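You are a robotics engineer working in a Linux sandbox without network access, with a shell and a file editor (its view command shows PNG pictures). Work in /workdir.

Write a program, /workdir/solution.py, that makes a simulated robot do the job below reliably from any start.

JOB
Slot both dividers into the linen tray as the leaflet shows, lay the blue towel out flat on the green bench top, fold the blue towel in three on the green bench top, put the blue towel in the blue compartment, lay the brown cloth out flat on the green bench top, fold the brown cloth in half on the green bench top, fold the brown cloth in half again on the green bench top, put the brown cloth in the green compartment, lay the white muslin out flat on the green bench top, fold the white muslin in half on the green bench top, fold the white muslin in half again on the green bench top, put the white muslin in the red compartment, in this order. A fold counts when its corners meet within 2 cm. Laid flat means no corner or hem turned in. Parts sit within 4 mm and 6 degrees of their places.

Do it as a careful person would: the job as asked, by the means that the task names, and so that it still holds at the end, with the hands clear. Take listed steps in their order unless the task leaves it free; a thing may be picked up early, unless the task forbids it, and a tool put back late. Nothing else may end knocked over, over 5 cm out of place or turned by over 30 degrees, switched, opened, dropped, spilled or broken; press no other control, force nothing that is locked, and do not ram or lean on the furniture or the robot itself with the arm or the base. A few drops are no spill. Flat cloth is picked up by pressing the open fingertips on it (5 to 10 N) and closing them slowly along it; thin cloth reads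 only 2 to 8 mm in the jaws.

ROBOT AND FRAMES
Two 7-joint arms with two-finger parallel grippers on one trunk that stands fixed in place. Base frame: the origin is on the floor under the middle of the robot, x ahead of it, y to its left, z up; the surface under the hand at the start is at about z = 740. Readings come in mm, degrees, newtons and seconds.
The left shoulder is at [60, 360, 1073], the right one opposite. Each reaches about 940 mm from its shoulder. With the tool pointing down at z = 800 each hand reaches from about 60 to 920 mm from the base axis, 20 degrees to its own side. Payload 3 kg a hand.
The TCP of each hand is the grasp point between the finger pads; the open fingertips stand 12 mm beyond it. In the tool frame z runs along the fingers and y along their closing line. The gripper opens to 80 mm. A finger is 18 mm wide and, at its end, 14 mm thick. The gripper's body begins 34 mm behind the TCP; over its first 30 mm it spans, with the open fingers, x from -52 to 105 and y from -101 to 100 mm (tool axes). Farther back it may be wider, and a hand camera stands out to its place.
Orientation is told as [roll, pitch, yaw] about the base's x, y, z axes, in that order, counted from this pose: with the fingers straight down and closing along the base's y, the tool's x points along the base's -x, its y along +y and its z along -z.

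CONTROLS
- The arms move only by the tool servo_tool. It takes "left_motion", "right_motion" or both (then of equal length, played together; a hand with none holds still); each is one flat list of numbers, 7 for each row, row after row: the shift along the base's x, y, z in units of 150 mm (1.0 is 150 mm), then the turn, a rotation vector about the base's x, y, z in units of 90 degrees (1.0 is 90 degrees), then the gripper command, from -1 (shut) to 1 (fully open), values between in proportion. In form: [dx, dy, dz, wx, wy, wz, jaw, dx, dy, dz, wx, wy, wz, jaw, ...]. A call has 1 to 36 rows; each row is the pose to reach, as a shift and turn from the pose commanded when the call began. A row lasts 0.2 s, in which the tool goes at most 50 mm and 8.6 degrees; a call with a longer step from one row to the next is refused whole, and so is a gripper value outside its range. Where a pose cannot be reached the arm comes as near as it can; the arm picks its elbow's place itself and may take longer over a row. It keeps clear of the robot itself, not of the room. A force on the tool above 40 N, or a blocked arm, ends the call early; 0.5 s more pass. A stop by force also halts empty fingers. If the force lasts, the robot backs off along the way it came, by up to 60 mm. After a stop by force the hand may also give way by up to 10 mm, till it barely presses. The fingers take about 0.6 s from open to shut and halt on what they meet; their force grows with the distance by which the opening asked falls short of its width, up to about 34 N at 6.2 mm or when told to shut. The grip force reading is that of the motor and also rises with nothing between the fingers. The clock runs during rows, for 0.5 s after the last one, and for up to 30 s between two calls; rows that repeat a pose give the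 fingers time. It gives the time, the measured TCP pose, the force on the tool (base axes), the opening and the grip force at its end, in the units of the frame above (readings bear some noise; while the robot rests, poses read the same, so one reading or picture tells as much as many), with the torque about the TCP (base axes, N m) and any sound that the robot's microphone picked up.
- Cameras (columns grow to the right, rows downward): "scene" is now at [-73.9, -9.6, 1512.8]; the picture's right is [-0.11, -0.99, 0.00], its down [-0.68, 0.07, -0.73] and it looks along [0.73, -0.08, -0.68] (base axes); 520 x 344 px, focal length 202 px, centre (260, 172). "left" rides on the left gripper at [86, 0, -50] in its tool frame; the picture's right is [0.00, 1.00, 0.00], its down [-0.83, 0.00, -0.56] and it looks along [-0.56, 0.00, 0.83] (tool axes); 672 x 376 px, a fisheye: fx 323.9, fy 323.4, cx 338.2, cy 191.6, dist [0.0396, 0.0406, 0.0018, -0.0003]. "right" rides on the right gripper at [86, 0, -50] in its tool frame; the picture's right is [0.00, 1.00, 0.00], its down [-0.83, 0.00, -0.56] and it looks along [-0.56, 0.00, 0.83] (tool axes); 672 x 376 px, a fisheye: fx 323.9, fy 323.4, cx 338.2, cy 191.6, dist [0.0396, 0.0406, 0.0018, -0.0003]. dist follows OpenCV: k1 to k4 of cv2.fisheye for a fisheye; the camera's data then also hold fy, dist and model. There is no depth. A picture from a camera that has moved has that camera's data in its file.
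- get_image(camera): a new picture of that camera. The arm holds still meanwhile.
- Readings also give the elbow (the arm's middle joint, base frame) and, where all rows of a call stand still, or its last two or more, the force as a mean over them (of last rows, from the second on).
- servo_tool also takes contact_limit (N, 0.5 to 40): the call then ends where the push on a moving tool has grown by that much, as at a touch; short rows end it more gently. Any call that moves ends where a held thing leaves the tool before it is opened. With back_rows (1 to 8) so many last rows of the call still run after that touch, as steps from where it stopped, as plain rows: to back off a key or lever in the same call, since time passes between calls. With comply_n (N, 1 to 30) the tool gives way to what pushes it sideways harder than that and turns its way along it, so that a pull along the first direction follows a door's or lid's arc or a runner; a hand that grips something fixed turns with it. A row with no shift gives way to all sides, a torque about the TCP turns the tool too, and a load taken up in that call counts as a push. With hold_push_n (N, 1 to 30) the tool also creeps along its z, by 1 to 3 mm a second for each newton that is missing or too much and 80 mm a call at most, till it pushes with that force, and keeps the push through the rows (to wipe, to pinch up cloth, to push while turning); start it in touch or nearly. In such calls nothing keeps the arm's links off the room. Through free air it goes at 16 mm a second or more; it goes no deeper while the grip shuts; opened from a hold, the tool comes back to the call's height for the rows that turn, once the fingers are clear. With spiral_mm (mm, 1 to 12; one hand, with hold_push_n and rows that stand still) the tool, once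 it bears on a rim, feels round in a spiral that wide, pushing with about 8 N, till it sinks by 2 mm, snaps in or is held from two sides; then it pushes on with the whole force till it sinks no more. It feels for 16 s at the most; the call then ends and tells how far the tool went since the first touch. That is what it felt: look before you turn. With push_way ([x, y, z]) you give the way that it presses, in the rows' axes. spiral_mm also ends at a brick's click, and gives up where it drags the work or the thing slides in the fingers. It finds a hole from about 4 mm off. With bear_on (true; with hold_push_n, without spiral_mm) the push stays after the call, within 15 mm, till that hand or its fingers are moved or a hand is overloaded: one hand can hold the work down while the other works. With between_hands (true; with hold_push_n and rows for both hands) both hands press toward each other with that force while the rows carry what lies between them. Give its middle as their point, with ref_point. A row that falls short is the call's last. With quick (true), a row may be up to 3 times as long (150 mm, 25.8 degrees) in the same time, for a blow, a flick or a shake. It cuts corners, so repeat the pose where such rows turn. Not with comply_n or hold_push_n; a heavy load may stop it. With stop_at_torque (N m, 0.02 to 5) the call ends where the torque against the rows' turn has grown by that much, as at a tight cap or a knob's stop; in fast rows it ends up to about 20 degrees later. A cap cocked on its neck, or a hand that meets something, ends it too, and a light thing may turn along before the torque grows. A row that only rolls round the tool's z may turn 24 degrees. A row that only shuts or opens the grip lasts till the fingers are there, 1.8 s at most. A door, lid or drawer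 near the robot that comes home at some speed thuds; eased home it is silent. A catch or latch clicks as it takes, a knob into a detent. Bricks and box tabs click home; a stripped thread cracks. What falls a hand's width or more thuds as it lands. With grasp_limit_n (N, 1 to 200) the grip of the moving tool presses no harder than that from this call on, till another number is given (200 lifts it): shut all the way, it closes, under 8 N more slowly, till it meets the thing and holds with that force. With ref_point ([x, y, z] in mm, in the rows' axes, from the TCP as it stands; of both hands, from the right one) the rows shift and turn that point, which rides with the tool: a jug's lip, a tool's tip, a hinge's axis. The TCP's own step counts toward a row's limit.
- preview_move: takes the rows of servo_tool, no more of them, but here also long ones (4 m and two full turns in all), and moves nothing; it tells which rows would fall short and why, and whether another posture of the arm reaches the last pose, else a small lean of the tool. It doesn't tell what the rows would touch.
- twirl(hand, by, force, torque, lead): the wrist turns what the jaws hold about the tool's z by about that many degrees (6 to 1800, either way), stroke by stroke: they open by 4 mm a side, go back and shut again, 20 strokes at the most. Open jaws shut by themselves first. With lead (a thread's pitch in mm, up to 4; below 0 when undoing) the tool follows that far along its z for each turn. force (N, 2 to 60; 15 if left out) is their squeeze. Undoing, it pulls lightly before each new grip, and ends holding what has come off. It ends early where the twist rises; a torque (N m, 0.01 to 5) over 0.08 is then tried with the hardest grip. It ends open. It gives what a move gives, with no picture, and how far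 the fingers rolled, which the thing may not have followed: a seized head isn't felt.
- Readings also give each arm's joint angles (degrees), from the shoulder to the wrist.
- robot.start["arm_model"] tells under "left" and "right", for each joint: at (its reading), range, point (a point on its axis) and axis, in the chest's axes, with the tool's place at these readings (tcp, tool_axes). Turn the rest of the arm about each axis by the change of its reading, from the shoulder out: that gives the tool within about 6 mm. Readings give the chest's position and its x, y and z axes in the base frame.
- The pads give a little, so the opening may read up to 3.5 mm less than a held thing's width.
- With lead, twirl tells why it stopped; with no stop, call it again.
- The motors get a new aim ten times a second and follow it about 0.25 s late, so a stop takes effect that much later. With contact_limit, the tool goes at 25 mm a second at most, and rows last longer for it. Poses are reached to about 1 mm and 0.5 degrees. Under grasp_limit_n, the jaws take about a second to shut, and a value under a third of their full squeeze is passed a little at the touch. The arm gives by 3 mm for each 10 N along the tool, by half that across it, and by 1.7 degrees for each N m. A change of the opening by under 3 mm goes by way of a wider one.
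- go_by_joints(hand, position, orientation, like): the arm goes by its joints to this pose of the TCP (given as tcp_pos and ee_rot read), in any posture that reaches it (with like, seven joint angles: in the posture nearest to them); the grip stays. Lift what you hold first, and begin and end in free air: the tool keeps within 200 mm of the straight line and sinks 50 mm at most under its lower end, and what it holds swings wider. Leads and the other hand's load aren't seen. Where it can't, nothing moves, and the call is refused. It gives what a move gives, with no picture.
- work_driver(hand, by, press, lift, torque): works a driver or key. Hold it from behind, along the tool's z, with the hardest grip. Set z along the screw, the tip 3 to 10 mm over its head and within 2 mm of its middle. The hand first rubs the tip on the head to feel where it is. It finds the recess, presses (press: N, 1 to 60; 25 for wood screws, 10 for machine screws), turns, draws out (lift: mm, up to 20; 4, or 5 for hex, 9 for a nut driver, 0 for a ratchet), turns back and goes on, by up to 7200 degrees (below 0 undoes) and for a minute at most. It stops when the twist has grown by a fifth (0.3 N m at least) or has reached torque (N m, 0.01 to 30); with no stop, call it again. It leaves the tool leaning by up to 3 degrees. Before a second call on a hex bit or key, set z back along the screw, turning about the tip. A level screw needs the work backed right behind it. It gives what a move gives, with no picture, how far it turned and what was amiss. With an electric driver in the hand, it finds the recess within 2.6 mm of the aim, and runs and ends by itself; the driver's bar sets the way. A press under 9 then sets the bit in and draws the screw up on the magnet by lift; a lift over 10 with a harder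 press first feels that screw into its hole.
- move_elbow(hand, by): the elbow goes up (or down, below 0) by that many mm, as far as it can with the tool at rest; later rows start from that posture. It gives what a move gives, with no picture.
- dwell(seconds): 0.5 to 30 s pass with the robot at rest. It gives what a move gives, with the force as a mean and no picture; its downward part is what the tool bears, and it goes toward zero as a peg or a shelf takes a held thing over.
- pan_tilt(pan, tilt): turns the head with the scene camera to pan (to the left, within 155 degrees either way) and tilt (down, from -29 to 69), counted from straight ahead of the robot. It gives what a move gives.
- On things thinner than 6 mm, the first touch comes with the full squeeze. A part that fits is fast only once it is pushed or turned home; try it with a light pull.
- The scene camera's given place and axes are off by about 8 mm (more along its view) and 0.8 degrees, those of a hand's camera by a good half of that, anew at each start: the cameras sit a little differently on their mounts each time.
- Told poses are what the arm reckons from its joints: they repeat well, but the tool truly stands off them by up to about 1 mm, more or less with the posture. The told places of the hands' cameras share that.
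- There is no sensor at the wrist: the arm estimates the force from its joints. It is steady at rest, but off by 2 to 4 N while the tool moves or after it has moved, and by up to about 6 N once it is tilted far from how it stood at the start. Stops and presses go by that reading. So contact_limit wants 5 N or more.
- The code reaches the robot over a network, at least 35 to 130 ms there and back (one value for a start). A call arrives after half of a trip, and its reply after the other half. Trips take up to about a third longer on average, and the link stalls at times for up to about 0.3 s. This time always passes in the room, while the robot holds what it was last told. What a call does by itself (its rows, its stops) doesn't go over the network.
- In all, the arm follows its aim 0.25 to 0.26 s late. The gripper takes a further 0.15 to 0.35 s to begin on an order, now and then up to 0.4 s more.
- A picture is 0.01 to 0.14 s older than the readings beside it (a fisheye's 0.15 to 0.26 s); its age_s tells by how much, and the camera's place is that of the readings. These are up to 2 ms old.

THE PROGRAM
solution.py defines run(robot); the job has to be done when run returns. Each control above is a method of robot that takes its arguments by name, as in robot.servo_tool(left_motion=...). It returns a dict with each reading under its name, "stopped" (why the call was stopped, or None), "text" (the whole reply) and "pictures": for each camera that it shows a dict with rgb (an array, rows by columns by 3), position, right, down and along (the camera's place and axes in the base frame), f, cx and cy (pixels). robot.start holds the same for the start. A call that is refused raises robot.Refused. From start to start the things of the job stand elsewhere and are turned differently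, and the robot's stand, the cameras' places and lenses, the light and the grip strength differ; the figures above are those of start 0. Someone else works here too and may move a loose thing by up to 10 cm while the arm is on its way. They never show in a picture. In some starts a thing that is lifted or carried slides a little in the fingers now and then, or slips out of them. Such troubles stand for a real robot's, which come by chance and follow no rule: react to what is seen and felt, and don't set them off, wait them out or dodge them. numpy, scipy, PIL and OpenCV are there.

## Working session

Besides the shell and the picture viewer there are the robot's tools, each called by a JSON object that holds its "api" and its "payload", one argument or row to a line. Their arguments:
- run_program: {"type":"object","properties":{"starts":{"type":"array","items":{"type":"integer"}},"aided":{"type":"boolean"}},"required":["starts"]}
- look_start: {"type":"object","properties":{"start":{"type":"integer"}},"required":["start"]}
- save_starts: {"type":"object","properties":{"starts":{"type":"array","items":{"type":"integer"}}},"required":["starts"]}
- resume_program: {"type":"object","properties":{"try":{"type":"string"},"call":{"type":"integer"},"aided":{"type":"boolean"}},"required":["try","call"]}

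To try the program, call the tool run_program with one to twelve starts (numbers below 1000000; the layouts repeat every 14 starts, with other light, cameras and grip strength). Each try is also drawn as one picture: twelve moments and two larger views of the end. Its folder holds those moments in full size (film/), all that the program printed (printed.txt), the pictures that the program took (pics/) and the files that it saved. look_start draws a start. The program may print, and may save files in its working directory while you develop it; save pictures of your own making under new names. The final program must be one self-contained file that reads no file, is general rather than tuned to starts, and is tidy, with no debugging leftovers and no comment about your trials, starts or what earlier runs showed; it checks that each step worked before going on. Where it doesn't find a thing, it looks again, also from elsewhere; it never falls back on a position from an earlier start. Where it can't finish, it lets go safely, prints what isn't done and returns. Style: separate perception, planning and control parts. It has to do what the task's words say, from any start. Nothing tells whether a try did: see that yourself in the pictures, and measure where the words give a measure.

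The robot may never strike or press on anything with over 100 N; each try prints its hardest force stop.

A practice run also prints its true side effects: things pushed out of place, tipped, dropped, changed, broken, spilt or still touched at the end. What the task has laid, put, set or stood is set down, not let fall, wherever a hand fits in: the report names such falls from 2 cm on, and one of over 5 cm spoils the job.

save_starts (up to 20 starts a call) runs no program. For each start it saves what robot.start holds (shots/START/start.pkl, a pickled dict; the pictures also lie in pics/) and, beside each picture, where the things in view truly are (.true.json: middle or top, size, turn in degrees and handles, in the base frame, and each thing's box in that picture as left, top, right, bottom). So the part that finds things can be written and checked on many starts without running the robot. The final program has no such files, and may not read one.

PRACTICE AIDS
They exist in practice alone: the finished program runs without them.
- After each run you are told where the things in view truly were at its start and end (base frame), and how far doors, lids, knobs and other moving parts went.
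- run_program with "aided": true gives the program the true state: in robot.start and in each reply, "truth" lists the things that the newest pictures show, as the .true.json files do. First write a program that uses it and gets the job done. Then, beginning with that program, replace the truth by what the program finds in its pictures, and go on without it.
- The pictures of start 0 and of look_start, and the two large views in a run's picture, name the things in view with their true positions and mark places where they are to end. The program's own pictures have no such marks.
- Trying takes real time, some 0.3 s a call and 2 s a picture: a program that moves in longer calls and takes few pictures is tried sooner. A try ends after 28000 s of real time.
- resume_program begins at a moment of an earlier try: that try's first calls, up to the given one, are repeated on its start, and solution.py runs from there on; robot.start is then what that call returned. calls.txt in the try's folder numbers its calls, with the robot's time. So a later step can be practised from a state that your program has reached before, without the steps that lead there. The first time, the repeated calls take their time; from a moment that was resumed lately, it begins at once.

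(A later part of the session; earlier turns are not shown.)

```bash
cd /workdir/dev; cat p4a_arms.py p4b_handling.py p5a_job.py
```

```text
# ----------------------------------------------------------------------------------------------
# Control
# ----------------------------------------------------------------------------------------------

# Paces, as the most mm and degrees in one row
FAST, BRISK, STEADY, GENTLE = (90.0, 16.0), (46.0, 8.0), (35.0, 8.0), (24.0, 8.0)
SLOW, CREEP, FEED = (12.0, 5.4), (3.0, 1.2), (1.4, 1.0)
ROWS_PER_CALL = 36


class Setback(Exception):
    """A try at a step went wrong; the step may be tried again."""


class GiveUp(Exception):
    """A step cannot be done."""


class Arms:
    """Moves the hands, and keeps their poses and readings."""

    def __init__(self, robot):
        self.robot = robot
        self.pose = {hand: Pose(np.zeros(3), 70.0, opening=min(robot.start[f"{hand}_grip_width"],
                                                               FULLY_OPEN)) for hand in HANDS}
        self._read(robot.start, self.pose)

    def _read(self, reply, asked):
        self.readings = reply
        for hand, pose in {**self.pose, **asked}.items():
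            turn = Rotation.from_euler("xyz", reply[f"{hand}_ee_rot"], degrees=True).as_matrix()
            self.pose[hand] = Pose.from_axes(reply[f"{hand}_tcp_pos"], turn @ FINGERS_DOWN,
                                             pose.yaw, pose.opening)

    def width(self, hand):
        return self.readings[f"{hand}_grip_width"]

    def squeeze(self, hand):
        return self.readings[f"{hand}_finger_force"]

    def _rows(self, paths, pace, settle):
        """The paths cut into rows: an array of rows by hands by pose vectors."""
        last, rows = np.array([self.pose[hand].vector for hand in paths]), []
        for poses in zip(*paths.values()):
            goal = np.array([pose.vector for pose in poses])
            last[:, 6] = goal[:, 6]
            change = goal - last
            shift = np.linalg.norm(change[:, :3], axis=1).max()
            turn = np.linalg.norm(change[:, 3:6], axis=1).max() * 1.02
            count = max(int(np.ceil(max(shift / pace[0], turn / pace[1]))), 1)
            rows += [last + change * (i + 1) / count for i in range(count)]
            last = goal
        return np.array(rows + [last] * settle)

    def _motion(self, hand, vectors):
        start, numbers = self.pose[hand], []
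        for pose in map(Pose.from_vector, vectors):
            turn = Rotation.from_matrix(pose.axes @ start.axes.T).as_rotvec(degrees=True)
            numbers += [*(pose.position - start.position) / 150, *turn / 90,
                        np.clip(2 * pose.opening / FULLY_OPEN - 1, -1, 1)]
        return [float(n) for n in numbers]

    def follow(self, paths, pace=BRISK, settle=0, **options):
        """Lead hands through their lists of poses together. Gives why they stopped, or None."""
        rows = self._rows(paths, pace, settle)
        if pace is FAST:
            options["quick"] = True
        while len(rows):
            turned = np.abs(rows[:, :, 3] - [self.pose[hand].yaw for hand in paths]).max(axis=1)
            count = min([ROWS_PER_CALL, len(rows), *np.flatnonzero(turned > 160)[:1] + 1])
            part, rows = rows[:count], rows[count:]
            motions = {f"{hand}_motion": self._motion(hand, part[:, i]) for i, hand in enumerate(paths)}
            try:
                reply = self.robot.servo_tool(**motions, **options)
            except self.robot.Refused as refusal:
                return f"a move was refused: {refusal}"
            self._read(reply, {hand: Pose.from_vector(part[-1, i]) for i, hand in enumerate(paths)})
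            if reply["stopped"]:
                return reply["stopped"]
            if len(rows) and any(dist(self.pose[hand].vector[:6], part[-1, i, :6]) > 15
                                 for i, hand in enumerate(paths)):
                return "a hand fell short on its way"
        return None

    def go(self, paths, pace=BRISK, settle=0):
        """Like follow, for moves that should meet nothing and arrive."""
        stopped = self.follow(paths, pace, settle)
        if stopped:
            raise Setback(stopped)
        for hand, path in paths.items():
            if dist(self.pose[hand].position, path[-1].position) > 12:
                raise Setback(f"the {hand} hand fell short")

    def can_follow(self, paths):
        rows = self._rows(paths, (400.0, 60.0), 0)[:ROWS_PER_CALL]
        motions = {f"{hand}_motion": self._motion(hand, rows[:, i]) for i, hand in enumerate(paths)}
        text = self.robot.preview_move(**motions)["text"]
        if "fall short" in text: log("preview", text[:200].replace("\n", " "))  # DEV
        return "fall short" not in text

    def set_openings(self, openings):
        """Work the fingers where the hands stand; `openings` gives each hand's successive widths."""
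        return self.follow({hand: [self.pose[hand].but(opening=w) for w in widths]
                            for hand, widths in openings.items()})

    def shut(self, hands):
        """Shut the fingers hard. Where they stall, easing off a little frees them."""
        self.set_openings({hand: [0.0] for hand in hands})
        for _ in range(2):
            weak = [hand for hand in hands if self.squeeze(hand) < 19 and self.width(hand) > 0.5]
            if weak:
                self.set_openings({hand: [self.width(hand) + 1.5, 0.0] for hand in weak})

    def travel(self, goals, height=BENCH_Z + 150):
        """Take empty hands to their goals, going no lower than `height` between them."""
        self.go(together(route(dict(self.pose), {**self.pose, **goals}, height)), FAST, settle=2)

    def let_go(self):
        """Open the hands where they are and raise them."""
        low = {hand: pose for hand, pose in self.pose.items() if pose.position[2] < BENCH_Z + 140}
        self.follow({hand: [pose.shifted(up=3).but(opening=max(pose.opening, 40.0))] * 2
                     for hand, pose in self.pose.items()})
        if low:
            self.follow({hand: [self.pose[hand].at_z(BENCH_Z + 150)] for hand in low})

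    def withdraw(self):
        """Let go, and take both hands clear of the bench."""
        self.let_go()
        goals = {hand: waiting_pose(hand) for hand in HANDS}
        self.follow(together(route(dict(self.pose), goals, BENCH_Z + 150)), FAST)


class Eyes:
    """Takes the hand cameras' pictures."""

    def __init__(self, robot, arms):
        self.robot, self.arms = robot, arms
        self.cameras = {hand: Camera() for hand in HANDS}

    def view(self, hand):
        picture = self.robot.get_image(camera=hand)["pictures"][hand]
        return View(picture, self.cameras[hand], self.arms.width(hand))

    def views_from(self, poses):
        self.arms.travel({hand: drawn_into_reach(hand, pose) for hand, pose in poses.items()})
        return {hand: self.view(hand) for hand in poses}


class Handling:
    """The hands' moves on cloth."""

    def __init__(self, arms):
        self.arms = arms

    def hover(self, poses):
        """Bring hands over their poses, and any other hand out of the way."""
        self.arms.travel({hand: poses[hand].shifted(up=65) if hand in poses else waiting_pose(hand)
                          for hand in HANDS}, BENCH_Z + 130)

    def press(self, poses, force, clear=5.0):
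        """From above, set the fingertips on the cloth."""
        arms = self.arms
        arms.follow({hand: [pose.shifted(up=clear)] for hand, pose in poses.items()}, GENTLE)
        arms.follow({hand: [arms.pose[hand]] for hand in poses}, settle=round(clear / 2), hold_push_n=force,
                    push_way=[0, 0, -1])

    def shove(self, paths, clear):
        """Slide a cloth under the fingertips."""
        arms, starts = self.arms, {hand: path[0] for hand, path in paths.items()}
        self.hover(starts)
        self.press(starts, 6.0, clear)
        arms.follow({hand: [pose.at_z(arms.pose[hand].position[2]) for pose in path[1:]]
                     for hand, path in paths.items()}, SLOW, settle=1, hold_push_n=6.0, push_way=[0, 0, -1])
        arms.go({hand: [drawn_into_reach(hand, arms.pose[hand].shifted(up=60))] for hand in paths})

    def pinch(self, poses, middle, clear=6.0):
        """Pinch the cloth up; a hand that catches nothing tries again, nearer the cloth's middle."""
        arms, empty = self.arms, dict(poses)
        self.hover(poses)
        for _ in range(3):
            self.press(empty, 7.0, clear)
            arms.shut(list(empty))
            log("pinch", {h: (arms.width(h), arms.pose[h].position, round(g.yaw), round(np.linalg.norm(g.lean))) for h, g in empty.items()})  # DEV
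            empty = {hand: pose.shifted(10 * unit(middle - pose.xy)).but(opening=min(pose.opening + 14, 76))
                     for hand, pose in empty.items() if arms.width(hand) < 0.8}
            if not empty:
                return
            arms.go({hand: [arms.pose[hand].shifted(up=25), pose.shifted(up=30)]
                     for hand, pose in empty.items()}, GENTLE, settle=2)
        raise Setback("the fingers did not catch it")

    def try_pinch(self, hand, pose, clear):
        """Pinch once, coming down slowly from that high. Gives whether the hand caught something."""
        arms = self.arms
        self.hover({hand: pose.shifted(up=clear)})
        self.press({hand: pose}, 6.0, clear)
        arms.shut([hand])
        caught = 0.8 < arms.width(hand) < 22
        if not caught:
            self.release([hand], pose.opening)
        return caught

    def release(self, hands, opening, away=(0.0, 0.0)):
        """Open the fingers, clear of the bench, and raise them."""
        arms = self.arms
        lowest = {hand: BENCH_Z + fingertip_depth(arms.pose[hand]) + 4 for hand in hands}
        arms.follow({hand: [arms.pose[hand].at_z(max(arms.pose[hand].position[2], z)).but(opening=opening)]
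                     for hand, z in lowest.items()})
        arms.go({hand: [drawn_into_reach(hand, arms.pose[hand].shifted(away, up=up)) for up in (16, 70)]
                 for hand in hands}, GENTLE)

    def stretch(self, span, most):
        """Part the hands till the cloth between them is taut. Gives the gap to carry it at."""
        self.arms.follow(together([span.but(gap=most).poses()]), SLOW, contact_limit=6)
        return Span.of(self.arms.pose).gap - 6

    def smooth(self, corners, middle, clear):
        """Stroke out to a left and a right corner just above the cloth, and press on them."""
        arms = self.arms
        for strokes in smoothing_strokes(corners, middle):
            self.hover({hand: start for hand, (start, _) in strokes.items()})
            arms.go({hand: [start.shifted(up=clear)] for hand, (start, _) in strokes.items()}, GENTLE)
            self.press({hand: end for hand, (_, end) in strokes.items()}, 7.0, clear)
            arms.go({hand: [arms.pose[hand].shifted(up=60)] for hand in strokes})

    def clamp(self, paths, thinnest):
        """Take a hem at the bench's edge between the fingers. Gives whether all hands hold enough."""
        arms = self.arms
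        starts = {hand: start for hand, (start, _) in paths.items()}
        above = {hand: start.shifted((-12.0, 20.0 * SIDE[hand]), up=90) for hand, start in starts.items()}
        arms.travel({hand: above.get(hand, waiting_pose(hand)) for hand in HANDS})
        arms.go({hand: [start.shifted((-3.0, 0.0), up=14), start] for hand, start in starts.items()}, GENTLE, 1)
        arms.follow({hand: [start.but(opening=0.0)] for hand, start in starts.items()}, settle=1, grasp_limit_n=10)
        arms.follow({hand: [end] for hand, (_, end) in paths.items()}, FEED)
        arms.follow({hand: [arms.pose[hand]] for hand in paths}, grasp_limit_n=200)
        arms.shut(list(paths))
        peek(arms, paths, "clamp")  # DEV
        if all(thinnest < arms.width(hand) < 16 for hand in paths):
            return True
        arms.set_openings({hand: [30.0] for hand in paths})
        arms.go({hand: [start.shifted((-25.0, 0.0), up=25), above[hand]] for hand, start in starts.items()})
        return False


# ----------------------------------------------------------------------------------------------
# The job
# ----------------------------------------------------------------------------------------------

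class Workplace:
    """The robot, and where the bench and the tray stand."""

    def __init__(self, robot):
        self.arms = Arms(robot)
        self.eyes = Eyes(robot, self.arms)
        self.tray = self.bench = self.clear_spot = None

    def survey(self):
        """Find the bench and the tray, and learn how the cameras sit on the hands."""
        for x, aside, tilt in ((600, 0, 20), (520, 120, 28), (600, -120, 20)):
            first = self.eyes.views_from({"left": camera_pose((x, 200 + aside, 1200), 0, tilt),
                                          "right": camera_pose((x, -400 - aside, 1200), 0, tilt)})
            for hand, view in first.items():
                self.eyes.cameras[hand].learn_cast(view)
            tray, bench = spot_tray(first["right"]), spot_bench(first["left"])
            if tray and bench:
                break
        else:
            raise GiveUp("the tray or the bench is not to be seen")
        views = list(first.values())
        for poses in survey_poses(tray, bench):
            views += self.eyes.views_from(poses).values()
        self.tray, self.bench, error = calibrate(views, list(self.eyes.cameras.values()), tray, bench)
        log("survey", self.tray, self.bench, error, [c.mount for c in self.eyes.cameras.values()])  # DEV
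        __import__("pickle").dump((self.tray.__dict__, self.bench.__dict__, {h: c.__dict__ for h, c in self.eyes.cameras.items()}), open("cal.pkl", "wb"))  # DEV
        if error > 1.0:
            raise Setback("the views of the tray do not agree")
        self.arms.travel({"left": waiting_pose("left")})

    def view_from(self, pose):
        return self.eyes.views_from({"right": pose})["right"]

    def look_at_tray(self, pose):
        """Bring the tray's frame up to date, and give the view."""
        view = self.view_from(pose)
        tray = fit_frame(self.tray, lambda frame, search: match_tray(view, frame, search), 60)
        if tray is None:
            wide = self.view_from(camera_pose(at_height(self.tray.origin, BENCH_Z + 430), 180.0, 5.0))
            self.tray = find_tray(wide) or self.tray
            view = self.view_from(pose)
            tray = fit_frame(self.tray, lambda frame, search: match_tray(view, frame, search), 30)
        self.tray = tray or self.tray
        log("tray", self.tray, truth("linen tray"))  # DEV
        return view

    def look_into_tray(self, local):
        """Like look_at_tray, from above a place in the tray's frame."""
        return self.look_at_tray(camera_pose(at_height(self.tray.world(local), BENCH_Z + 330), -90.0, 3.0))


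def persist(step, tries, recover):
    """Run a step till it meets no setback; the last try's setback is passed on."""
    for _ in range(tries - 1):
        try:
            return step()
        except Setback as setback:
            log("SETBACK", setback)  # DEV
            recover()
    return step()


class DividerWork:
    """Takes one divider from the bench and slots it into the tray."""
    CARRYING_Z = BENCH_Z + 130

    def __init__(self, place, divider):
        self.place, self.arms, self.divider = place, place.arms, divider
        self.handled, self.heights = False, itertools.cycle((240, 275))

    def run(self):
        persist(self.try_once, 8, self.arms.let_go)

    def try_once(self):
        place, divider = self.place, self.divider
        if self.handled:
            view = place.look_at_tray(pose_beside(place.tray))
            if sits_in_slots(view, divider, place.tray):
                return
            if stands_over_slots(view, divider, place.tray):
                self.take_out()
        rough = self.search()
        place.look_at_tray(pose_above(place.tray.world(divider.place), 240, divider))
        view = place.view_from(pose_above(rough.origin, next(self.heights), divider))
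        frame = find_divider(view, divider, place.tray, place.bench)
        log("fine", frame, truth(self.divider.name))  # DEV
        if frame is None:
            raise Setback(f"the {divider.name} is no longer where it was")
        place.clear_spot = place.clear_spot or frame
        self.handled = True
        self.insert(frame, self.take(divider_grasp(divider, frame)))
        if not sits_in_slots(place.look_at_tray(pose_beside(place.tray)), divider, place.tray):
            raise Setback(f"the {divider.name} does not sit in its slots")
        log("SEATED", truth(divider.name))  # DEV

    def search(self):
        place = self.place
        for local in ((30 + self.divider.turn, 300), (100, 500), (-50, 330), (100, 700)):
            view = place.view_from(pose_above(place.tray.world(local), 380, self.divider))
            rough = spot_divider([view], self.divider, place.tray, place.bench)
            log("rough", rough)  # DEV
            if rough:
                return rough
        raise Setback(f"the {self.divider.name} is not to be seen standing on the bench")

    def take(self, grasp):
        if grasp is None:
            raise GiveUp(f"the {self.divider.name} is out of reach")
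        above = grasp.but(position=grasp.position - 50 * grasp.axes[:, 2])
        self.arms.travel({"right": above}, BENCH_Z + 100)
        if self.arms.follow({"right": [grasp]}, GENTLE, settle=1, contact_limit=15):
            raise Setback(f"the fingers came down on something beside the {self.divider.name}")
        self.arms.shut(["right"])
        if not 6 < self.arms.width("right") < 13:
            raise Setback(f"the fingers missed the {self.divider.name}")
        return grasp.but(opening=0.0)

    def insert(self, frame, grasp):
        arms, tray = self.arms, self.place.tray
        seat = moved_with(grasp, frame, divider_place(self.divider, tray), TRAY_FLOOR_Z - BENCH_Z)
        over, *entering = insertion_path(self.divider, seat, tray)
        lifted = grasp.but(position=grasp.position - 20 * grasp.axes[:, 2]).at_z(self.CARRYING_Z)
        arms.go({"right": [lifted, over.at_z(self.CARRYING_Z), over]}, settle=1)
        arms.follow({"right": entering}, CREEP, settle=1, contact_limit=14)
        log("entered", arms.pose["right"].position - entering[-1].position)  # DEV
        arms.follow({"right": [entering[-1].at_z(seat.position[2] - 8)]}, SLOW, contact_limit=8)
        log("sunk", arms.pose["right"].position - seat.position)  # DEV
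        if arms.width("right") < 6:
            raise Setback(f"the {self.divider.name} slipped from the fingers")
        if arms.pose["right"].position[2] > seat.position[2] + 9:
            self.put_back(frame, grasp)
            raise Setback(f"the {self.divider.name} did not find its slots")
        arms.set_openings({"right": [36.0]})
        arms.go({"right": [arms.pose["right"].shifted(up=60)]})

    def take_out(self):
        """Put a divider back that stands askew over its slots."""
        frame = divider_place(self.divider, self.place.tray)
        grasp = divider_grasp(self.divider, frame)
        self.take(grasp and grasp.shifted(up=17))
        self.put_back(frame, grasp)
        self.arms.let_go()

    def put_back(self, frame, grasp):
        """Stand the divider where the long one stood; pressing it down also levels it."""
        arms, back = self.arms, drawn_into_reach("right", moved_with(grasp, frame, self.place.clear_spot))
        arms.go({"right": [arms.pose["right"].at_z(self.CARRYING_Z), back.at_z(self.CARRYING_Z), back.shifted(up=35)]})
        arms.follow({"right": [back.shifted(up=-15)]}, SLOW, contact_limit=18)
```

```bash
cd /workdir/dev; cat p2c_cloth.py p2d_panel.py
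```

```text
@dataclass(eq=False)
class Tip:
    """A place where a cloth's outline juts out. It may be a corner, or the end of a fold."""
    xy: np.ndarray
    index: int
    inward: np.ndarray
    edges: dict
    angle: float
    bluntness: float
    runs: tuple
    mottle: float
    parallax: float

    @property
    def chance(self):
        """How likely this is an own corner: those are square or keen, crisp, even and low."""
        return logistic(np.interp(self.angle, (42, 60, 88, 110, 150), (5.0, 3.2, 2.5, 0.7, -1.2))
                        - 0.4 * min(self.bluntness, 6) - 0.8 * np.log(12 * self.mottle + 0.25)
                        - 0.55 * np.log1p(self.parallax))


def colour_share(view, points, colour):
    """How fully each point shows the cloth's colour rather than the bench's or another cloth's."""
    rgb, shown = view.sample(points)
    rgb = cv2.GaussianBlur(rgb, (0, 0), 0.7)
    tints, own = view.tint(rgb), np.array(TINT[colour])
    share = np.clip(tints @ own / (own @ own), 0.0, 1.0)
    rivals = np.min([np.linalg.norm(tints - TINT[other], axis=-1) * (1.6 if other == "white" else 1.0)
                     for other in CLOTH_COLOURS if other != colour], axis=0)
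    mine = np.linalg.norm(tints - share[..., None] * own, axis=-1)
    share[rivals < mine * (1.6 if colour == "white" else 1.0)] = 0.0
    return share, shown, rgb.sum(axis=-1)


class Outline:
    """What a cloth covers of a level surface, as far as all views agree on it."""
    STEP = 2.0

    def __init__(self, grid, mask, shares, brightness):
        self.grid, self.mask, self.shares, self.brightness = grid, mask, shares, brightness
        self.area = mask.sum() * grid.step ** 2
        self.middle = grid.xy[mask].mean(axis=0)
        self.depth = ndimage.distance_transform_edt(mask) * grid.step
        self.rim = self._trace_rim()

    @classmethod
    def find(cls, views, colour, grid, allowed, z=BENCH_Z + 1):
        shares, shown, brightness = zip(*(colour_share(v, grid.points(z), colour) for v in views))
        shares = [np.where(seen, share, 1.0) for share, seen in zip(shares, shown)]
        covered = (np.min(shares, axis=0) > 0.45) & np.any(shown, axis=0) & allowed
        cores = blobs(opened(covered, 7), 3000 / grid.step ** 2)
        if not cores:
            return None
        mask = ndimage.binary_dilation(cores[0], iterations=8, mask=opened(covered, 2) | cores[0])
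        mask = ndimage.binary_fill_holes(mask)
        middle = at_height(grid.xy[mask].mean(axis=0), z)
        nearest = np.argmin([dist(view.position, middle) for view in views])
        return cls(grid, mask, shares, brightness[nearest])

    def _trace_rim(self):
        """Evenly spaced points round the cloth, anticlockwise."""
        fine = cv2.resize(self.mask.astype(np.float32), None, fx=3, fy=3, interpolation=cv2.INTER_LINEAR)
        contours = cv2.findContours((fine > 0.4).astype(np.uint8), cv2.RETR_EXTERNAL,
                                    cv2.CHAIN_APPROX_NONE)[0]
        cells = max(contours, key=len)[:, 0, ::-1].astype(float)
        points = self.grid.first + ndimage.gaussian_filter1d(cells - 1, 2.5, axis=0,
                                                             mode="wrap") * self.grid.step / 3
        loop = np.vstack([points, points[:1]])
        along = np.append(0.0, np.cumsum(np.linalg.norm(np.diff(loop, axis=0), axis=1)))
        steps = np.arange(0.0, along[-1] - self.STEP / 2, self.STEP)
        return np.stack([np.interp(steps, along, loop[:, k]) for k in (0, 1)], axis=1)

    def stretch(self, index, first, last):
        """The rim's points from `first` to `last` mm on from a point of it."""
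        way = 1 if last >= first else -1
        offsets = np.arange(round(first / self.STEP), round(last / self.STEP) + way, way)
        return self.rim[(index + offsets) % len(self.rim)]

    def straight_run(self, index, way, tolerance=2.5):
        """How far the rim runs straight on from a point."""
        length = 16.0
        while length < 420:
            points = self.stretch(index, 6 * way, (length + 6) * way)
            if np.abs((points - points[0]) @ left_of(unit(points[-1] - points[0]))).max() > tolerance:
                break
            length += 6
        return length

    def tips(self):
        ahead, behind = (np.roll(self.rim, k, axis=0) - self.rim for k in (-9, 9))
        turn = 180 - np.degrees(np.arctan2(ahead[:, 0] * behind[:, 1] - ahead[:, 1] * behind[:, 0],
                                           np.sum(ahead * behind, axis=1))) % 360
        peaks = (turn == ndimage.maximum_filter1d(turn, 19, mode="wrap")) & (turn > 28)
        return [self._tip(index) for index in np.flatnonzero(peaks)]

    def _tip(self, index):
        (a, u), (b, v) = (fit_line(self.stretch(index, 6 * way, 30 * way)) for way in (1, -1))
        inward = unit(left_of(u) - left_of(v)) if u @ v < 0 else unit(u + v)
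        xy = self.rim[index]
        bluntness = (abs((xy - a) @ left_of(u)) + abs((xy - b) @ left_of(v))) / 2
        near = np.linalg.norm(self.grid.xy - xy, axis=-1) < 45
        inside = self.brightness[near & (self.depth > 4.5)]
        mottle = inside.std() / inside.mean() if len(inside) > 5 else 1.0
        disputed = near & (np.ptp(self.shares, axis=0) > 0.5)
        return Tip(xy, index, inward, {1: u, -1: v}, float(np.degrees(np.arccos(np.clip(u @ v, -1, 1)))), bluntness,
                   (self.straight_run(index, 1), self.straight_run(index, -1)), mottle,
                   disputed.sum() * self.grid.step ** 2 / 90)

    def foothold(self, way):
        """A spot well inside the cloth: near its edge toward `way`, or its middle if that is zero."""
        spots = self.grid.xy[self.depth >= min(30.0 if any(way) else 55.0, self.depth.max() - 2)] - self.middle
        merit = spots @ way - 0.8 * np.abs(spots @ left_of(way)) - 0.1 * np.linalg.norm(spots, axis=1)
        return self.middle + spots[np.argmax(merit)]

    def box(self):
        """The smallest rectangle round the cloth: its frame, x along the longer side, and its size."""
        middle, size, turn = cv2.minAreaRect(self.rim.astype(np.float32))
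        turn += 90.0 if size[1] > size[0] else 0.0
        return Frame(np.array(middle), wrap(turn, 180.0)), np.array(sorted(size, reverse=True))


def sight_limit(colour):
    """How near a cloth can be seen, in the bench's frame: a brown one is lost on the wooden rim."""
    return 2.0 if colour == "brown" else 4.0 - BENCH_RIM


def find_cloth(views, colour, tray, bench):
    """The outline of a cloth that lies on the bench, or None."""
    grid = Grid(500, 1060, -500, 560, 2.0)
    on_bench = bench.local(grid.xy)
    allowed = ((on_bench[..., 0] > sight_limit(colour)) & (on_bench[..., 1] < -2)
               & (np.abs(tray.local(grid.xy)).max(axis=-1) > TRAY_HALF + 4)
               & ((grid.xy[..., 0] < BACK_LIMIT + 10) | (on_bench[..., 1] > -300)))
    return Outline.find(views, colour, grid, allowed)


def cloth_by_floor(view, cloth, tray, bench):
    """A raster round the tray, and where the cloth's colour lies on each of the floors there."""
    grid = Grid.around(tray.origin, TRAY_HALF + 110, 2.0)
    coloured = opened(view.coloured(grid.points(TRAY_FLOOR_Z), cloth.colour, 0.13 if cloth.colour == "white" else 0.2), 3)
    floors = floor_in_sight(view, grid, tray)
    floors["bench"] &= on_green_top(bench, grid.xy) & (grid.xy[..., 0] < BACK_LIMIT)
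    return grid, {name: floor & coloured for name, floor in floors.items()}


def lies_neatly(view, cloth, size, tray, bench):
    """Whether the cloth shows nowhere but in its compartment, and there as a rectangle of this size.

    The blue towel cannot be told from its own floor.
    """
    grid, parts = cloth_by_floor(view, cloth, tray, bench)
    inside = parts.pop(cloth.patch)
    if cloth.colour != "blue":
        parts.pop("blue patch")
    astray, share = (area * grid.step ** 2 / np.prod(size) for area in (sum(map(np.sum, parts.values())), inside.sum()))
    log("astray", astray, {k: int(v.sum() * 4) for k, v in parts.items()}, share)  # DEV
    if share < 0.75 or (astray > 0.03 and (share < 0.88 or cloth.colour == "blue")):
        return False
    sides = np.array(cv2.minAreaRect(grid.xy[blobs(inside)[0]].astype(np.float32))[1])
    log("neat", sides, inside.sum() * grid.step ** 2 / np.prod(sides))  # DEV
    return cloth.colour == "blue" or inside.sum() * grid.step ** 2 > 0.83 * np.prod(sides)


def heap_spots(view, cloth, tray, bench):
    """Spots where a cloth that lies in or on the tray may be pinched, the most rumpled first."""
    grid, parts = cloth_by_floor(view, cloth, tray, bench)
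    if cloth.colour != "blue":
        parts.pop("blue patch")
    depth = ndimage.distance_transform_edt(np.any(list(parts.values()), axis=0)) * grid.step
    shade = np.log(view.sample(grid.points(TRAY_FLOOR_Z))[0].sum(axis=-1) + 12)
    rumple = ndimage.gaussian_filter(ndimage.gaussian_gradient_magnitude(shade, 1.5) * (depth > 8), 5)
    merit = np.where(depth > 16, rumple * np.minimum(depth, 40), 0.0)
    peaks = (merit == ndimage.maximum_filter(merit, 21)) & (merit > 0)
    return grid.xy[peaks][np.argsort(-merit[peaks])]


def sturdy_line(points):
    """A point and the direction of the line that most of the points keep to."""
    fitted = cv2.fitLine(points.astype(np.float32), cv2.DIST_L1, 0, 0.01, 0.001).ravel().astype(float)
    return fitted[2:], fitted[:2]


def crossing(first, second):
    """Where two lines meet, each given by a point and a direction."""
    (a, u), (b, v) = first, second
    return a + u * ((b - a) @ left_of(v)) / (u @ left_of(v))


@dataclass(frozen=True, eq=False)
class Panel:
    """The four-sided figure that a cloth's outline comes nearest to.

    The corners run anticlockwise from the front hem's left end. `gaps` tells how far the outline
    stays from each of them, `waviness` how far it strays from the sides between them.
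    """
    corners: np.ndarray
    gaps: np.ndarray
    waviness: float

    @classmethod
    def fit(cls, outline):
        frame, size = outline.box()
        corners = frame.world(np.array([(-1, 1), (-1, -1), (1, -1), (1, 1)]) * size / 2)
        for _ in range(2):
            sides = list(zip(corners, np.roll(corners, -1, axis=0)))
            off = np.array([np.abs((outline.rim - a) @ left_of(unit(b - a))) for a, b in sides])
            lines, strays = [], []
            for k, (a, b) in enumerate(sides):
                along = (outline.rim - a) @ unit(b - a)
                points = outline.rim[(off.argmin(axis=0) == k) & (along > 16) & (along < dist(a, b) - 16)]
                points = points if len(points) > 10 else np.array([a, b])
                line = sturdy_line(points)
                lines.append(line if abs(line[1] @ unit(b - a)) > 0.9 else (a, unit(b - a)))
                strays.append(np.abs((points - lines[-1][0]) @ left_of(lines[-1][1])).max())
            corners = np.array([crossing(lines[k - 1], lines[k]) for k in range(4)], float)
        gaps = np.linalg.norm(outline.rim - corners[:, None], axis=2).min(axis=1)
        return cls(corners, gaps, max(strays)).facing(0.0)

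    @property
    def middle(self):
        return self.corners.mean(axis=0)

    @property
    def yaw(self):
        """The bearing from the front hem's middle to the back hem's."""
        return bearing(self.corners[2:].mean(axis=0) - self.corners[:2].mean(axis=0))

    @property
    def sides(self):
        return np.linalg.norm(np.roll(self.corners, -1, axis=0) - self.corners, axis=1)

    @property
    def size(self):
        """The depth from the front hem, and the width along it."""
        return np.array([self.sides[1::2].mean(), self.sides[::2].mean()])

    @property
    def frame(self):
        return Frame(self.middle, self.yaw)

    def rolled(self, by):
        return replace(self, corners=np.roll(self.corners, by, axis=0), gaps=np.roll(self.gaps, by))

    def facing(self, yaw):
        """The same panel, with that hem as its front which brings its yaw nearest to this one."""
        return min(map(self.rolled, range(4)), key=lambda panel: abs(wrap(panel.yaw - yaw)))

    def lengthwise(self, yaw):
        """Like facing, but with a short hem as the front."""
        ends = [panel for panel in map(self.rolled, range(4)) if panel.size[0] >= panel.size[1]]
        return min(ends, key=lambda panel: abs(wrap(panel.yaw - yaw)))

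    def lacks(self, size):
        """By how much each side falls short of a whole cloth's."""
        return np.tile(size if self.size[1] > self.size[0] else size[::-1], 2) - self.sides

    def front_doubt(self, size):
        """How many mm of the cloth may be turned in along the front hem."""
        hem = unit(self.corners[1] - self.corners[0])
        skew = min(abs(unit(back - front) @ hem) for front, back in zip(self.corners, self.corners[[3, 2]]))
        return max(self.lacks(size)[1::2].max() + 60 * skew, 1.1 * self.gaps[:2].max())

    def completed(self, depth):
        """This panel, whose front is hidden, with its sides drawn out to that depth."""
        front = [back + depth * unit(front - back) for front, back in zip(self.corners, self.corners[[3, 2]])]
        return replace(self, corners=np.vstack([front, self.corners[2:]]))


def find_back_corner(view, colour, expected, side):
    """A point of a cloth's far edge and one of its side, near the left (1) or right (-1) far corner.

    They are seen while the cloth's front is held up. None if they are not near the expected corner.
    """
    grid = Grid(expected[0] - 70, expected[0] + 50, expected[1] - 100, expected[1] + 100, 1.5)
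    share, shown, _ = colour_share(view, grid.points(BENCH_Z + 1), colour)
    parts = blobs(closed(opened((share > 0.45) & shown, 3), 11), 800)
    if not parts:
        return None
    ahead, outward = np.moveaxis((grid.xy - expected) * [1.0, side], -1, 0)
    ends, widths = np.where(parts[0], ahead, -99).max(axis=0), np.where(parts[0], outward, -199).max(axis=1)
    inset = np.percentile(widths, 80) - outward[0]
    columns = (inset > 22) & (inset < 78)
    end = np.median(ends[columns]) if columns.any() else 99.0
    rows = (ahead[:, 0] > end - 45) & (ahead[:, 0] < end - 12)
    if abs(end) > 44 or abs(np.median(widths[rows])) > 45:
        return None
    return (expected + [end, side * outward[0, columns].mean()],
            expected + [ahead[rows, 0].mean(), side * np.median(widths[rows])])


def find_back_corners(views, colour, expected):
    """The left and the right end of a cloth's far edge, each from its own view; or None.

    A short edge, or one that seems far askew, is given the direction that was expected.
    """
    left, right = (find_back_corner(view, colour, corner, side) for view, corner, side in zip(views, expected, (1, -1)))
    if left is None or right is None:
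        return None
    skew = wrap(bearing(left[0] - right[0]) - bearing(expected[0] - expected[1]))
    skew = np.clip(skew, -5.0, 5.0) if dist(*expected) > 200 else 0.0
    edge = (left[0] + right[0]) / 2, heading(bearing(expected[0] - expected[1]) + skew)
    corners = np.array([crossing(edge, (point, left_of(edge[1]))) for _, point in (left, right)])
    return corners if abs(dist(*corners) - dist(*expected)) < 30 else None


def fold_flaw(outline, panel, size):
    """By how many mm a folded cloth's outline is less neat than it may be; below 0 if it is neat.

    Layers that miss each other make it too large, askew, or notched along its sides.
    """
    excess = (outline.box()[1] - np.sort(size)[::-1]).max()
    return max(excess - 9.7, np.ptp(panel.sides[1::2]) - 12.5, 2 * (panel.waviness - 0.03 * size[1]))
```

```bash
cd /workdir/dev; cat p3b_cloth.py p3c_fold.py
```

```text
def overview_poses(middle_y=0.0):
    return {hand: camera_pose((660, middle_y + 150 * SIDE[hand], 1220), 0.0, 18.0) for hand in HANDS}


def waiting_pose(hand):
    """Where a hand keeps out of the other's way."""
    return camera_pose((500, 540 * SIDE[hand], 1200), 0.0, 18.0)


def fingertip_depth(pose):
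    """How far the lowest edge of the fingertips lies below the TCP."""
    lean = np.radians(np.linalg.norm(pose.lean))
    return FINGERTIP * np.cos(lean) + 9.0 * np.sin(lean)


def pinch_options(hand, xy, yaw, opening, play=0, floor=BENCH_Z):
    """(Awkwardness, pose) for the ways to set both fingertips on a spot, closing across `yaw`.

    The closing line may be turned by `play` degrees. For far spots the hand leans across it.
    """
    options = []
    for turn in np.arange(-play, play + 1, 15.0):
        for usable in jaw_yaws(hand, xy, yaw + turn):
            ahead = heading(usable) * np.sign(heading(usable) @ (xy - SHOULDER[hand][:2]))
            upright = Pose(at_height(xy, floor + FINGERTIP), usable, opening=opening)
            pose = leant_to_reach(hand, upright, ahead, most=40.0, margin=2.0)
            if pose:
                pose = pose.at_z(floor + fingertip_depth(pose))
                if underside(pose)[:, 2].min() > floor + 6:
                    options.append((np.linalg.norm(pose.lean) / 25 + abs(turn) / 45, pose))
    return options


def best_pinch(options, liked):
    """Of such options, the pose that is least awkward and needs least turning from `liked`."""
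    return min(options, key=lambda o: o[0] + abs(o[1].yaw - liked) / 900, default=(0, None))[1]


def reaching(hand, pose):
    """The pose with the lean that it needs, else moved toward the shoulder; clear of the bench."""
    pose = (leant_to_reach(hand, pose, most=45.0, margin=2.0)
            or drawn_into_reach(hand, pose.but(lean=42.0 * unit(pose.xy - SHOULDER[hand][:2]))))
    return pose.shifted(up=max(BENCH_Z + 7 - underside(pose)[:, 2].min(), 0.0))


@dataclass(frozen=True, eq=False)
class Span:
    """Two hands with a cloth between them. `turn` is the left hand's bearing from the right."""
    middle: np.ndarray
    turn: float
    gap: float
    yaws: np.ndarray

    @classmethod
    def of(cls, poses):
        left, right = poses["left"], poses["right"]
        return cls((left.position + right.position) / 2, 90.0 + wrap(bearing(left.xy - right.xy) - 90.0),
                   dist(left.xy, right.xy), np.array([left.yaw, right.yaw]))

    def but(self, **changes):
        return replace(self, **changes)

    def at(self, x, y, height):
        return self.but(middle=np.array([x, y, BENCH_Z + height]))

    def toward(self, other, share):
        return Span(*(a + share * (b - a) for a, b in zip(vars(self).values(), vars(other).values())))

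    def upright(self):
        half = np.append(heading(self.turn) * self.gap / 2, 0.0)
        return {hand: Pose(self.middle + SIDE[hand] * half, yaw, opening=0.0)
                for hand, yaw in zip(HANDS, self.yaws)}

    def poses(self):
        return {hand: reaching(hand, pose) for hand, pose in self.upright().items()}


def corner_pinches(hand, tip, way):
    """(Awkwardness, pose) for the ways to pinch up the hem that leaves a tip one way round."""
    hem, angle = tip.edges[way], np.radians(np.clip(tip.angle, 50, 130))
    along = np.clip((18 + 20 * np.cos(angle)) / np.sin(angle), 8, 36)
    xy = tip.xy - 3.0 * tip.inward + along * hem + 20.0 * way * left_of(hem)
    return pinch_options(hand, xy, bearing(hem), 44.0, play=45)


@dataclass(frozen=True, eq=False)
class HemGrip:
    """A tip and a pinch for each hand. `side` is 1 if the cloth lies before them, else -1."""
    tips: dict
    pinches: dict
    side: float
    awkwardness: float

    @classmethod
    def plan(cls, pair, middle):
        """Plan for two tips of a cloth with this middle; None if the hands cannot take them."""
        tips = dict(zip(HANDS, sorted(pair, key=lambda tip: -tip.xy[1])))
        apart = tips["left"].xy - tips["right"].xy
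        turn = bearing(apart)
        if abs(turn - 90) > 50:
            return None
        side = 1.0 if (middle - tips["right"].xy) @ left_of(apart) > 0 else -1.0
        options = []
        for hand in HANDS:
            way, chord = -side * SIDE[hand], turn - 90.0 - 90.0 * SIDE[hand]
            outward = chord + wrap(bearing(tips[hand].edges[way]) - chord)
            options.append([(cost, pose) for cost, pose in corner_pinches(hand, tips[hand], way)
                            if abs(pose.yaw - outward) < 50])
        grips = [cls(tips, dict(zip(HANDS, (left, right))), side, a + b)
                 for (a, left), (b, right) in itertools.product(*options)]
        grips.sort(key=lambda grip: grip.awkwardness)
        return next((grip for grip in grips if clearance(grip.pinches) > 8
                     and Span.of(grip.pinches).gap > 115), None)


@dataclass(frozen=True, eq=False)
class Drag:
    """One hand's pinch at a tip, by which the cloth is hung up and drawn out sideways."""
    hand: str
    tip: Tip
    pinch: Pose

    @classmethod
    def plan(cls, tip):
        hand = "left" if tip.xy[1] > 0 else "right"
        pinch = best_pinch(corner_pinches(hand, tip, 1) + corner_pinches(hand, tip, -1), 0.0)
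        return pinch and cls(hand, tip, pinch)


@dataclass(frozen=True, eq=False)
class Shove:
    """A shift of a cloth, and a turn about its middle."""
    shift: np.ndarray
    turn: float

    @classmethod
    def offering(cls, pair, outline, middle_y, fairly_open):
        """The shove that brings two tips level before the hands; for an open cloth, to its front."""
        ends = np.array([tip.xy for tip in pair]) - outline.middle
        across = left_of(ends[1] - ends[0])
        turn = wrap(-bearing(-across * np.sign(across @ ends[0])), 360.0 if fairly_open else 180.0)
        turn = wrap(turn, 180.0) if abs(turn) > 140 else turn
        turn = turn if abs(turn) >= 20 else 0.0
        turned = Frame(np.zeros(2), turn)
        reach, front = turned.world(ends)[:, 0], turned.world(outline.rim - outline.middle)[:, 0].min()
        x = max(np.clip(715.0, 585 - reach.min(), 872 - reach.max()), (480 if fairly_open else 535) - front)
        return cls(np.array([x, middle_y]) - outline.middle, turn)

    @property
    def is_slight(self):
        return self.turn == 0 and np.linalg.norm(self.shift) < 25


def hem_chance(outline, tips, i, j, cloth):
    """How likely two tips are the ends of one hem.

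    A rim that runs straight between them for a hem's length speaks for it. It speaks against it
    if they are too far apart, or if a likely corner lies between them on both sides.
    """
    chances, first, last = [tip.chance for tip in tips], tips[i], tips[j]
    between = min(max(chances[i + 1:j], default=0), max(chances[:i] + chances[j + 1:], default=0))
    off = np.abs(np.roll(outline.rim - first.xy, -first.index, axis=0) @ left_of(unit(last.xy - first.xy)))
    stray = min(part.max() for part in np.split(off, [last.index - first.index]))
    apart = dist(first.xy, last.xy)
    misfit = min(abs(apart + 6 - side) for side in cloth.size)
    return logistic(np.log(chances[i] * chances[j]) + 1.8 * outline.area / np.prod(cloth.size) - 0.1
                    + 1.5 * np.exp(-(misfit / 14) ** 2 - (stray / 22) ** 2) - 0.25 * np.log1p(stray / 15)
                    - 2.8 * between - 0.16 * max(apart - cloth.size[0], 0.0))


def spreading_moves(outline, tips, cloth, tried, middle_y):
    """(Worth, move) for opening a cloth further, best first.

    `tried` lists where tips lie that have been taken in vain, singly or as a pair.
    """
    def freshness(chosen):
        return np.prod([0.25 if all(any(dist(tip.xy, xy) < 45 for tip in chosen) for xy in places) else 1.0
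                        for places in tried])

    fairly_open = outline.area > 0.62 * np.prod(cloth.size)
    moves = [((0.05 + 0.1 * tip.chance) * freshness([tip]), Drag.plan(tip)) for tip in tips]
    for i, j in itertools.combinations(range(len(tips)), 2):
        pair = tips[i], tips[j]
        worth = (hem_chance(outline, tips, i, j, cloth) + 0.06 * (pair[0].chance + pair[1].chance)) * freshness(pair)
        grip, shove = HemGrip.plan(pair, outline.middle), Shove.offering(pair, outline, middle_y, fairly_open)
        if grip:
            moves.append((worth * 0.96 ** grip.awkwardness * (0.93 if grip.side > 0 else 1.0), grip))
        if dist(pair[0].xy, pair[1].xy) > 160 and not shove.is_slight:
            moves.append((worth * (0.76 - abs(shove.turn) / 2000), shove))
    return sorted((move for move in moves if move[1] is not None), key=lambda move: -move[0])


def level_span(xy, height, gap):
    """A span along y whose fingers close across it, with the cameras on the outer sides."""
    return Span(at_height(xy, BENCH_Z + height), 90.0, gap, np.array([-90.0, 90.0]))


def levelling_path(pinches, middle_y):
    """From the pinches to a level span just above the bench; gives the steps and that span."""
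    start = Span.of(pinches)
    level = level_span(np.clip(start.middle[:2], (590, middle_y - 25), (770, middle_y + 60)), 48,
                       max(start.gap - 12, 135.0))
    clear = {hand: pose.shifted(up=25).but(opening=0.0) for hand, pose in pinches.items()}
    raised = start.at(*start.middle[:2], 48)
    return [clear] + [raised.toward(level, share).poses() for share in np.linspace(0.2, 1, 5)], level


def laying_path(ends, way, drop, run_up, pitch=0.0):
    """From where a cloth hangs free, brush its lower hem on the bench, and draw it out to `ends`.

    The hands come down last, leaning ahead by `pitch`, so that the leading hem is not dragged under.
    """
    marks = [(drop + run_up + 15, drop + 47, 0.0)]
    marks += [((drop + run_up) * share, 12 + max((drop - 12) * share ** 0.9, 42), min(1.5 - 1.5 * share, 1) * pitch)
              for share in np.linspace(1, 0, 7)]
    return [{hand: reaching(hand, end.shifted(-behind * way).at_z(BENCH_Z + height).but(lean=lean * way))
             for hand, end in ends.items()} for behind, height, lean in marks + [(0.0, 30.0, pitch)]]


def parking_path(start, goal, height):
    """The left hand's way to take a pinched cloth to a goal, round whatever lies before that."""
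    marks = ((start.xy + 0.3 * (goal - start.xy) * [1.0, 0.0], height), ((goal[0] - 15, start.xy[1] + 30), height),
             (goal - [10.0, 0.0], height), (goal + [0.0, 10.0], 52.0))
    return [start.shifted(up=60)] + [reaching("left", Pose(at_height(xy, BENCH_Z + up), opening=0.0)) for xy, up in marks]


def slide_frames(outline, pivot, shift, turn):
    """The frames that a cloth passes through as it slides and turns, clear of what stands behind it."""
    frames = []
    for share in np.linspace(0, 1, 7 if abs(turn) >= 20 else 2):
        frame = Frame(pivot + share * shift, share * turn)
        beyond = frame.world(outline.rim - pivot)[:, 0].max() - BACK_LIMIT
        frames.append(Frame(frame.origin - [max(beyond, 0.0) * (share > 0), 0.0], frame.yaw))
    return frames


def sliding_path(hand, spot, yaw, frames):
    """A hand's poses with its shut fingertips on a spot that rides with the frames; or None."""
    poses = [Pose(at_height(frame.world(spot), BENCH_Z + FINGERTIP), yaw + frame.yaw, opening=6.0) for frame in frames]
    far = leant_to_reach(hand, max(poses, key=lambda pose: dist(pose.xy, SHOULDER[hand][:2])), most=17.5, margin=4.0)
    if far is None or min(pose.xy[0] for pose in poses) < 552:
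        return None
    return [pose.but(lean=far.lean).at_z(BENCH_Z + fingertip_depth(far)) for pose in poses]


def paired_paths(outline, pivot, frames, ahead=0.0):
    """The poses in which two hands, far apart on an open cloth, take it through frames; or None."""
    options = itertools.product((150, 135, 120, 105, 92), (0, -20, 20, -40, -60), (0, -20, 20), (0, -15, 15))
    for radius, dx, dy, skew in sorted(options, key=lambda o: np.abs(o[1:]).sum() - o[0]):
        turn = 90.0 - frames[-1].yaw / 2 + skew
        spots = {hand: outline.middle + [ahead + dx, dy] + SIDE[hand] * radius * heading(turn) for hand in HANDS}
        if outline.grid.at(outline.depth, list(spots.values())).min() > 24:
            paths = {hand: sliding_path(hand, spot - pivot, turn - 90.0 - 90.0 * SIDE[hand], frames)
                     for hand, spot in spots.items()}
            if all(paths.values()):
                return paths
    return None


def ironing_paths(outline, out, back, turn):
    """Two hands' poses for sliding a cloth by `out`, over the bench's edge, and then to `back`.

    What is turned in falls open there, and the edge smooths it as it comes back.
    """
    frames = [Frame(outline.middle, 0.0)] + [Frame(outline.middle + shift, turn) for shift in (out, back)]
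    return paired_paths(outline, outline.middle, frames, np.ptp(outline.rim[:, 0]) / 8)


def smoothing_strokes(corners, middle):
    """Strokes of the shut fingers that press a left and a right corner down, by hand.

    Each is a start and an end. Where there is room, both hands stroke at once.
    """
    strokes = {}
    for hand, corner in zip(HANDS, corners):
        outward = unit(corner - middle)
        end = best_pinch(pinch_options(hand, corner - 14 * outward, bearing(outward), 0.0, play=90), -60.0 * SIDE[hand])
        if end:
            strokes[hand] = end.shifted(-min(dist(corner, middle) / 3, 60.0) * outward), end
    if len(strokes) == 2 and clearance({hand: start for hand, (start, _) in strokes.items()}) > 15:
        return [strokes]
    return [{hand: stroke} for hand, stroke in strokes.items()]


def shove_paths(outline, pivot, frames):
    """The poses in which one hand's open fingertips take a cloth through frames; or None.

    To slide the cloth they bear near its leading edge, to turn it far they bear on its middle.
    """
    turn, ways = frames[-1].yaw, [heading(outline.box()[0].yaw + 90 * k) for k in range(4)]
    twisting, way = abs(turn) >= 20, max(ways, key=lambda way: way @ (frames[-1].origin - pivot))
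    spot = outline.foothold(0 * way if twisting else way)
    for nearer in np.arange(0.0, 200.0, 20.0):
        if outline.grid.at(outline.depth, [spot - [nearer, 0.0]])[0] < 12:
            return None
        places = [frame.world(spot - [nearer, 0.0] - pivot) for frame in frames]
        options = []
        for hand, line in itertools.product(HANDS, (0.0, 90.0) if twisting else (0.0,)):
            far = max(places, key=lambda xy: dist(xy, SHOULDER[hand][:2]))
            low, high = yaw_range(hand, places[-1])
            for cost, pose in pinch_options(hand, far, bearing(way) + line, 76.0):
                if low < pose.yaw + turn < high and cost < (0.01 if twisting else 1.2):
                    cost += abs(pose.yaw + turn / 2 + 30 * SIDE[hand]) / 400 - SIDE[hand] * far[1] / 500
                    options.append((cost, {hand: [pose.shifted(xy - far).but(yaw=pose.yaw + frame.yaw)
                                                  for xy, frame in zip(places, frames)]}))
        if options:
            return min(options, key=lambda option: option[0])[1]
    return None


# Taking a hem at the bench's edge: the hand's pitch, and how far the lower finger keeps from the edge
CLAMP_PITCH, EDGE_CLEARANCE = 55.0, 2.5
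# How far in from the hem the upper fingertip bears, for folding and for carrying all layers
FOLD_BITE, STOW_BITE = 21.0, 28.0
CLAMP_SINK = 2.5


def hem_pose(hand, position, pitch, toe=0.0, opening=0.0):
    """A pose that points `pitch` ahead of straight down and closes in that same upright plane.

    The camera is on the outer side, and `toe` points the fingers toward the other hand.
    """
    sideways = Pose(np.zeros(3), -90.0 * SIDE[hand], (0.0, -SIDE[hand] * toe))
    return Pose.from_axes(position, rotation([0.0, -pitch, 0.0]) @ sideways.axes, sideways.yaw, opening)


def hem_pose_in_reach(hand, position, least_pitch, toe=0.0):
    poses = [hem_pose(hand, position, pitch, toe) for pitch in np.arange(least_pitch, 92, 2.0)]
    return next((pose for pose in poses if in_reach(hand, pose, 2.0)), poses[0])


def edge_x(bench, y):
    """Where the bench's near edge is."""
    return bench.world([-BENCH_RIM, bench.local([bench.origin[0], y])[1]])[0]


def clamp_path(hand, bench, hem, layers, bite, toe):
    """The poses in which the fingers take a hem that lies at the bench's edge, without creasing it.

    The upper fingertip bears on the cloth and draws it over the edge, while the lower one rises
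    before the edge. Gives the pose with the fingers just clear of the cloth, and the last one.
    """
    pitch = np.radians(CLAMP_PITCH)
    fingers, across = np.array([np.sin(pitch), 0, -np.cos(pitch)]), np.array([np.cos(pitch), 0, np.sin(pitch)])
    face, top = edge_x(bench, hem[1]) - EDGE_CLEARANCE, BENCH_Z + 0.8 * (1 + layers)

    def pose(x, z, slack):
        opening = (x - face) / across[0]
        position = np.array([x, hem[1], z]) - (FINGERTIP + 0.13 * toe) * fingers - opening / 2 * across
        return hem_pose(hand, position, CLAMP_PITCH, toe, min(opening + slack, FULLY_OPEN))

    return (pose(np.clip(hem[0] + bite, face + 6, face + 41), top - CLAMP_SINK, 5 + 2.5 * CLAMP_SINK),
            pose(face, top, 0.0).shifted((-0.5, 0.0), up=1.0))


def raising_path(hand, start, share, depth, toe):
    """The first half of the low arc on which a clamped hem is carried over that share of the depth.

    It ends where the camera sees the cloth's far edge.
    """
    marks = ((0.03, 28, 58), (0.12, 52, 42), (0.28, 70, 18), (0.48, 76, -4) if share == 1 else (0.6, 78, 14))
    return [hem_pose_in_reach(hand, at_height(start + [done * share * depth, 0.0], BENCH_Z + up), pitch, toe)
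            for done, up, pitch in marks]


def lowering_path(hand, goal, toe):
    """The second half: it ends where the hem, once let go, falls on `goal`."""
    marks = ((70, 66, -20), (42, 52, -28), (28, 40, -28))
    return [hem_pose_in_reach(hand, at_height(goal - [short, 0.0], BENCH_Z + up), pitch, toe)
            for short, up, pitch in marks]


def stowing_paths(start, length, aside, tray, cloth, turn_over):
    """The right hand's ways to hang a folded cloth up by its front, to carry it past its
    compartment, and to draw it in over the far wall, so that its layers trail evenly.

    The cloth's middle is `aside` to the left of the fingers.
    """
    def pose(xy, z, pitch, yaw):
        poses = (Pose(at_height(xy - [back, 0.0], z), yaw, (steeper, 0.0), 0.0)
                 for back in np.arange(0.0, 300.0, 5.0) for steeper in np.arange(pitch, 66.0, 2.5))
        return next(pose for pose in poses if in_reach("right", pose, 2.0))

    yaw = -90.0 if turn_over else 90.0
    wall = tray.world((TRAY_INNER_HALF if cloth.place[0] >= 0 else -DIVIDER_THICKNESS / 2, cloth.place[1]))
    room, top = 2 * dist(wall, tray.world(cloth.place)), TRAY_FLOOR_Z + DIVIDER_HEIGHT
    hanging, end = top + length + 26, (room + length) / 2 - STOW_BITE - 13
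    lift = [pose(start + [0.1 * length, 0], BENCH_Z + 0.5 * length, 45, 90.0),
            pose(start + [0.55 * length, 0], hanging, 5, 90.0)]
    marks = ((-12, hanging, 35), (-12, top + length - 32, 35), (0.24 * end, top + 0.72 * length - 22, 40),
             (0.53 * end, top + 0.36 * length - 10, 32), (0.81 * end, top + 6, 16), (end, top - 15, 5))
    lay = [pose(wall - short * heading(tray.yaw) - [0.0, aside * yaw / 90], z, pitch, yaw) for short, z, pitch in marks]
    return lift, [pose(np.array([680.0, lay[0].xy[1]]), hanging, 5, yaw), lay[0]], lay[1:]


def tray_pinch(spot, tray):
    """The right hand's pose for pinching in a compartment or by the tray, along the nearest wall."""
    to_walls = np.abs(np.abs(tray.local(spot))[:, None] - [0.0, TRAY_HALF]).min(axis=1)
    options = pinch_options("right", spot, tray.yaw + 90.0 * np.argmin(to_walls), 44.0, floor=TRAY_FLOOR_Z)
    return best_pinch([(cost, pose) for cost, pose in options if cost < 0.35], 90.0)
```

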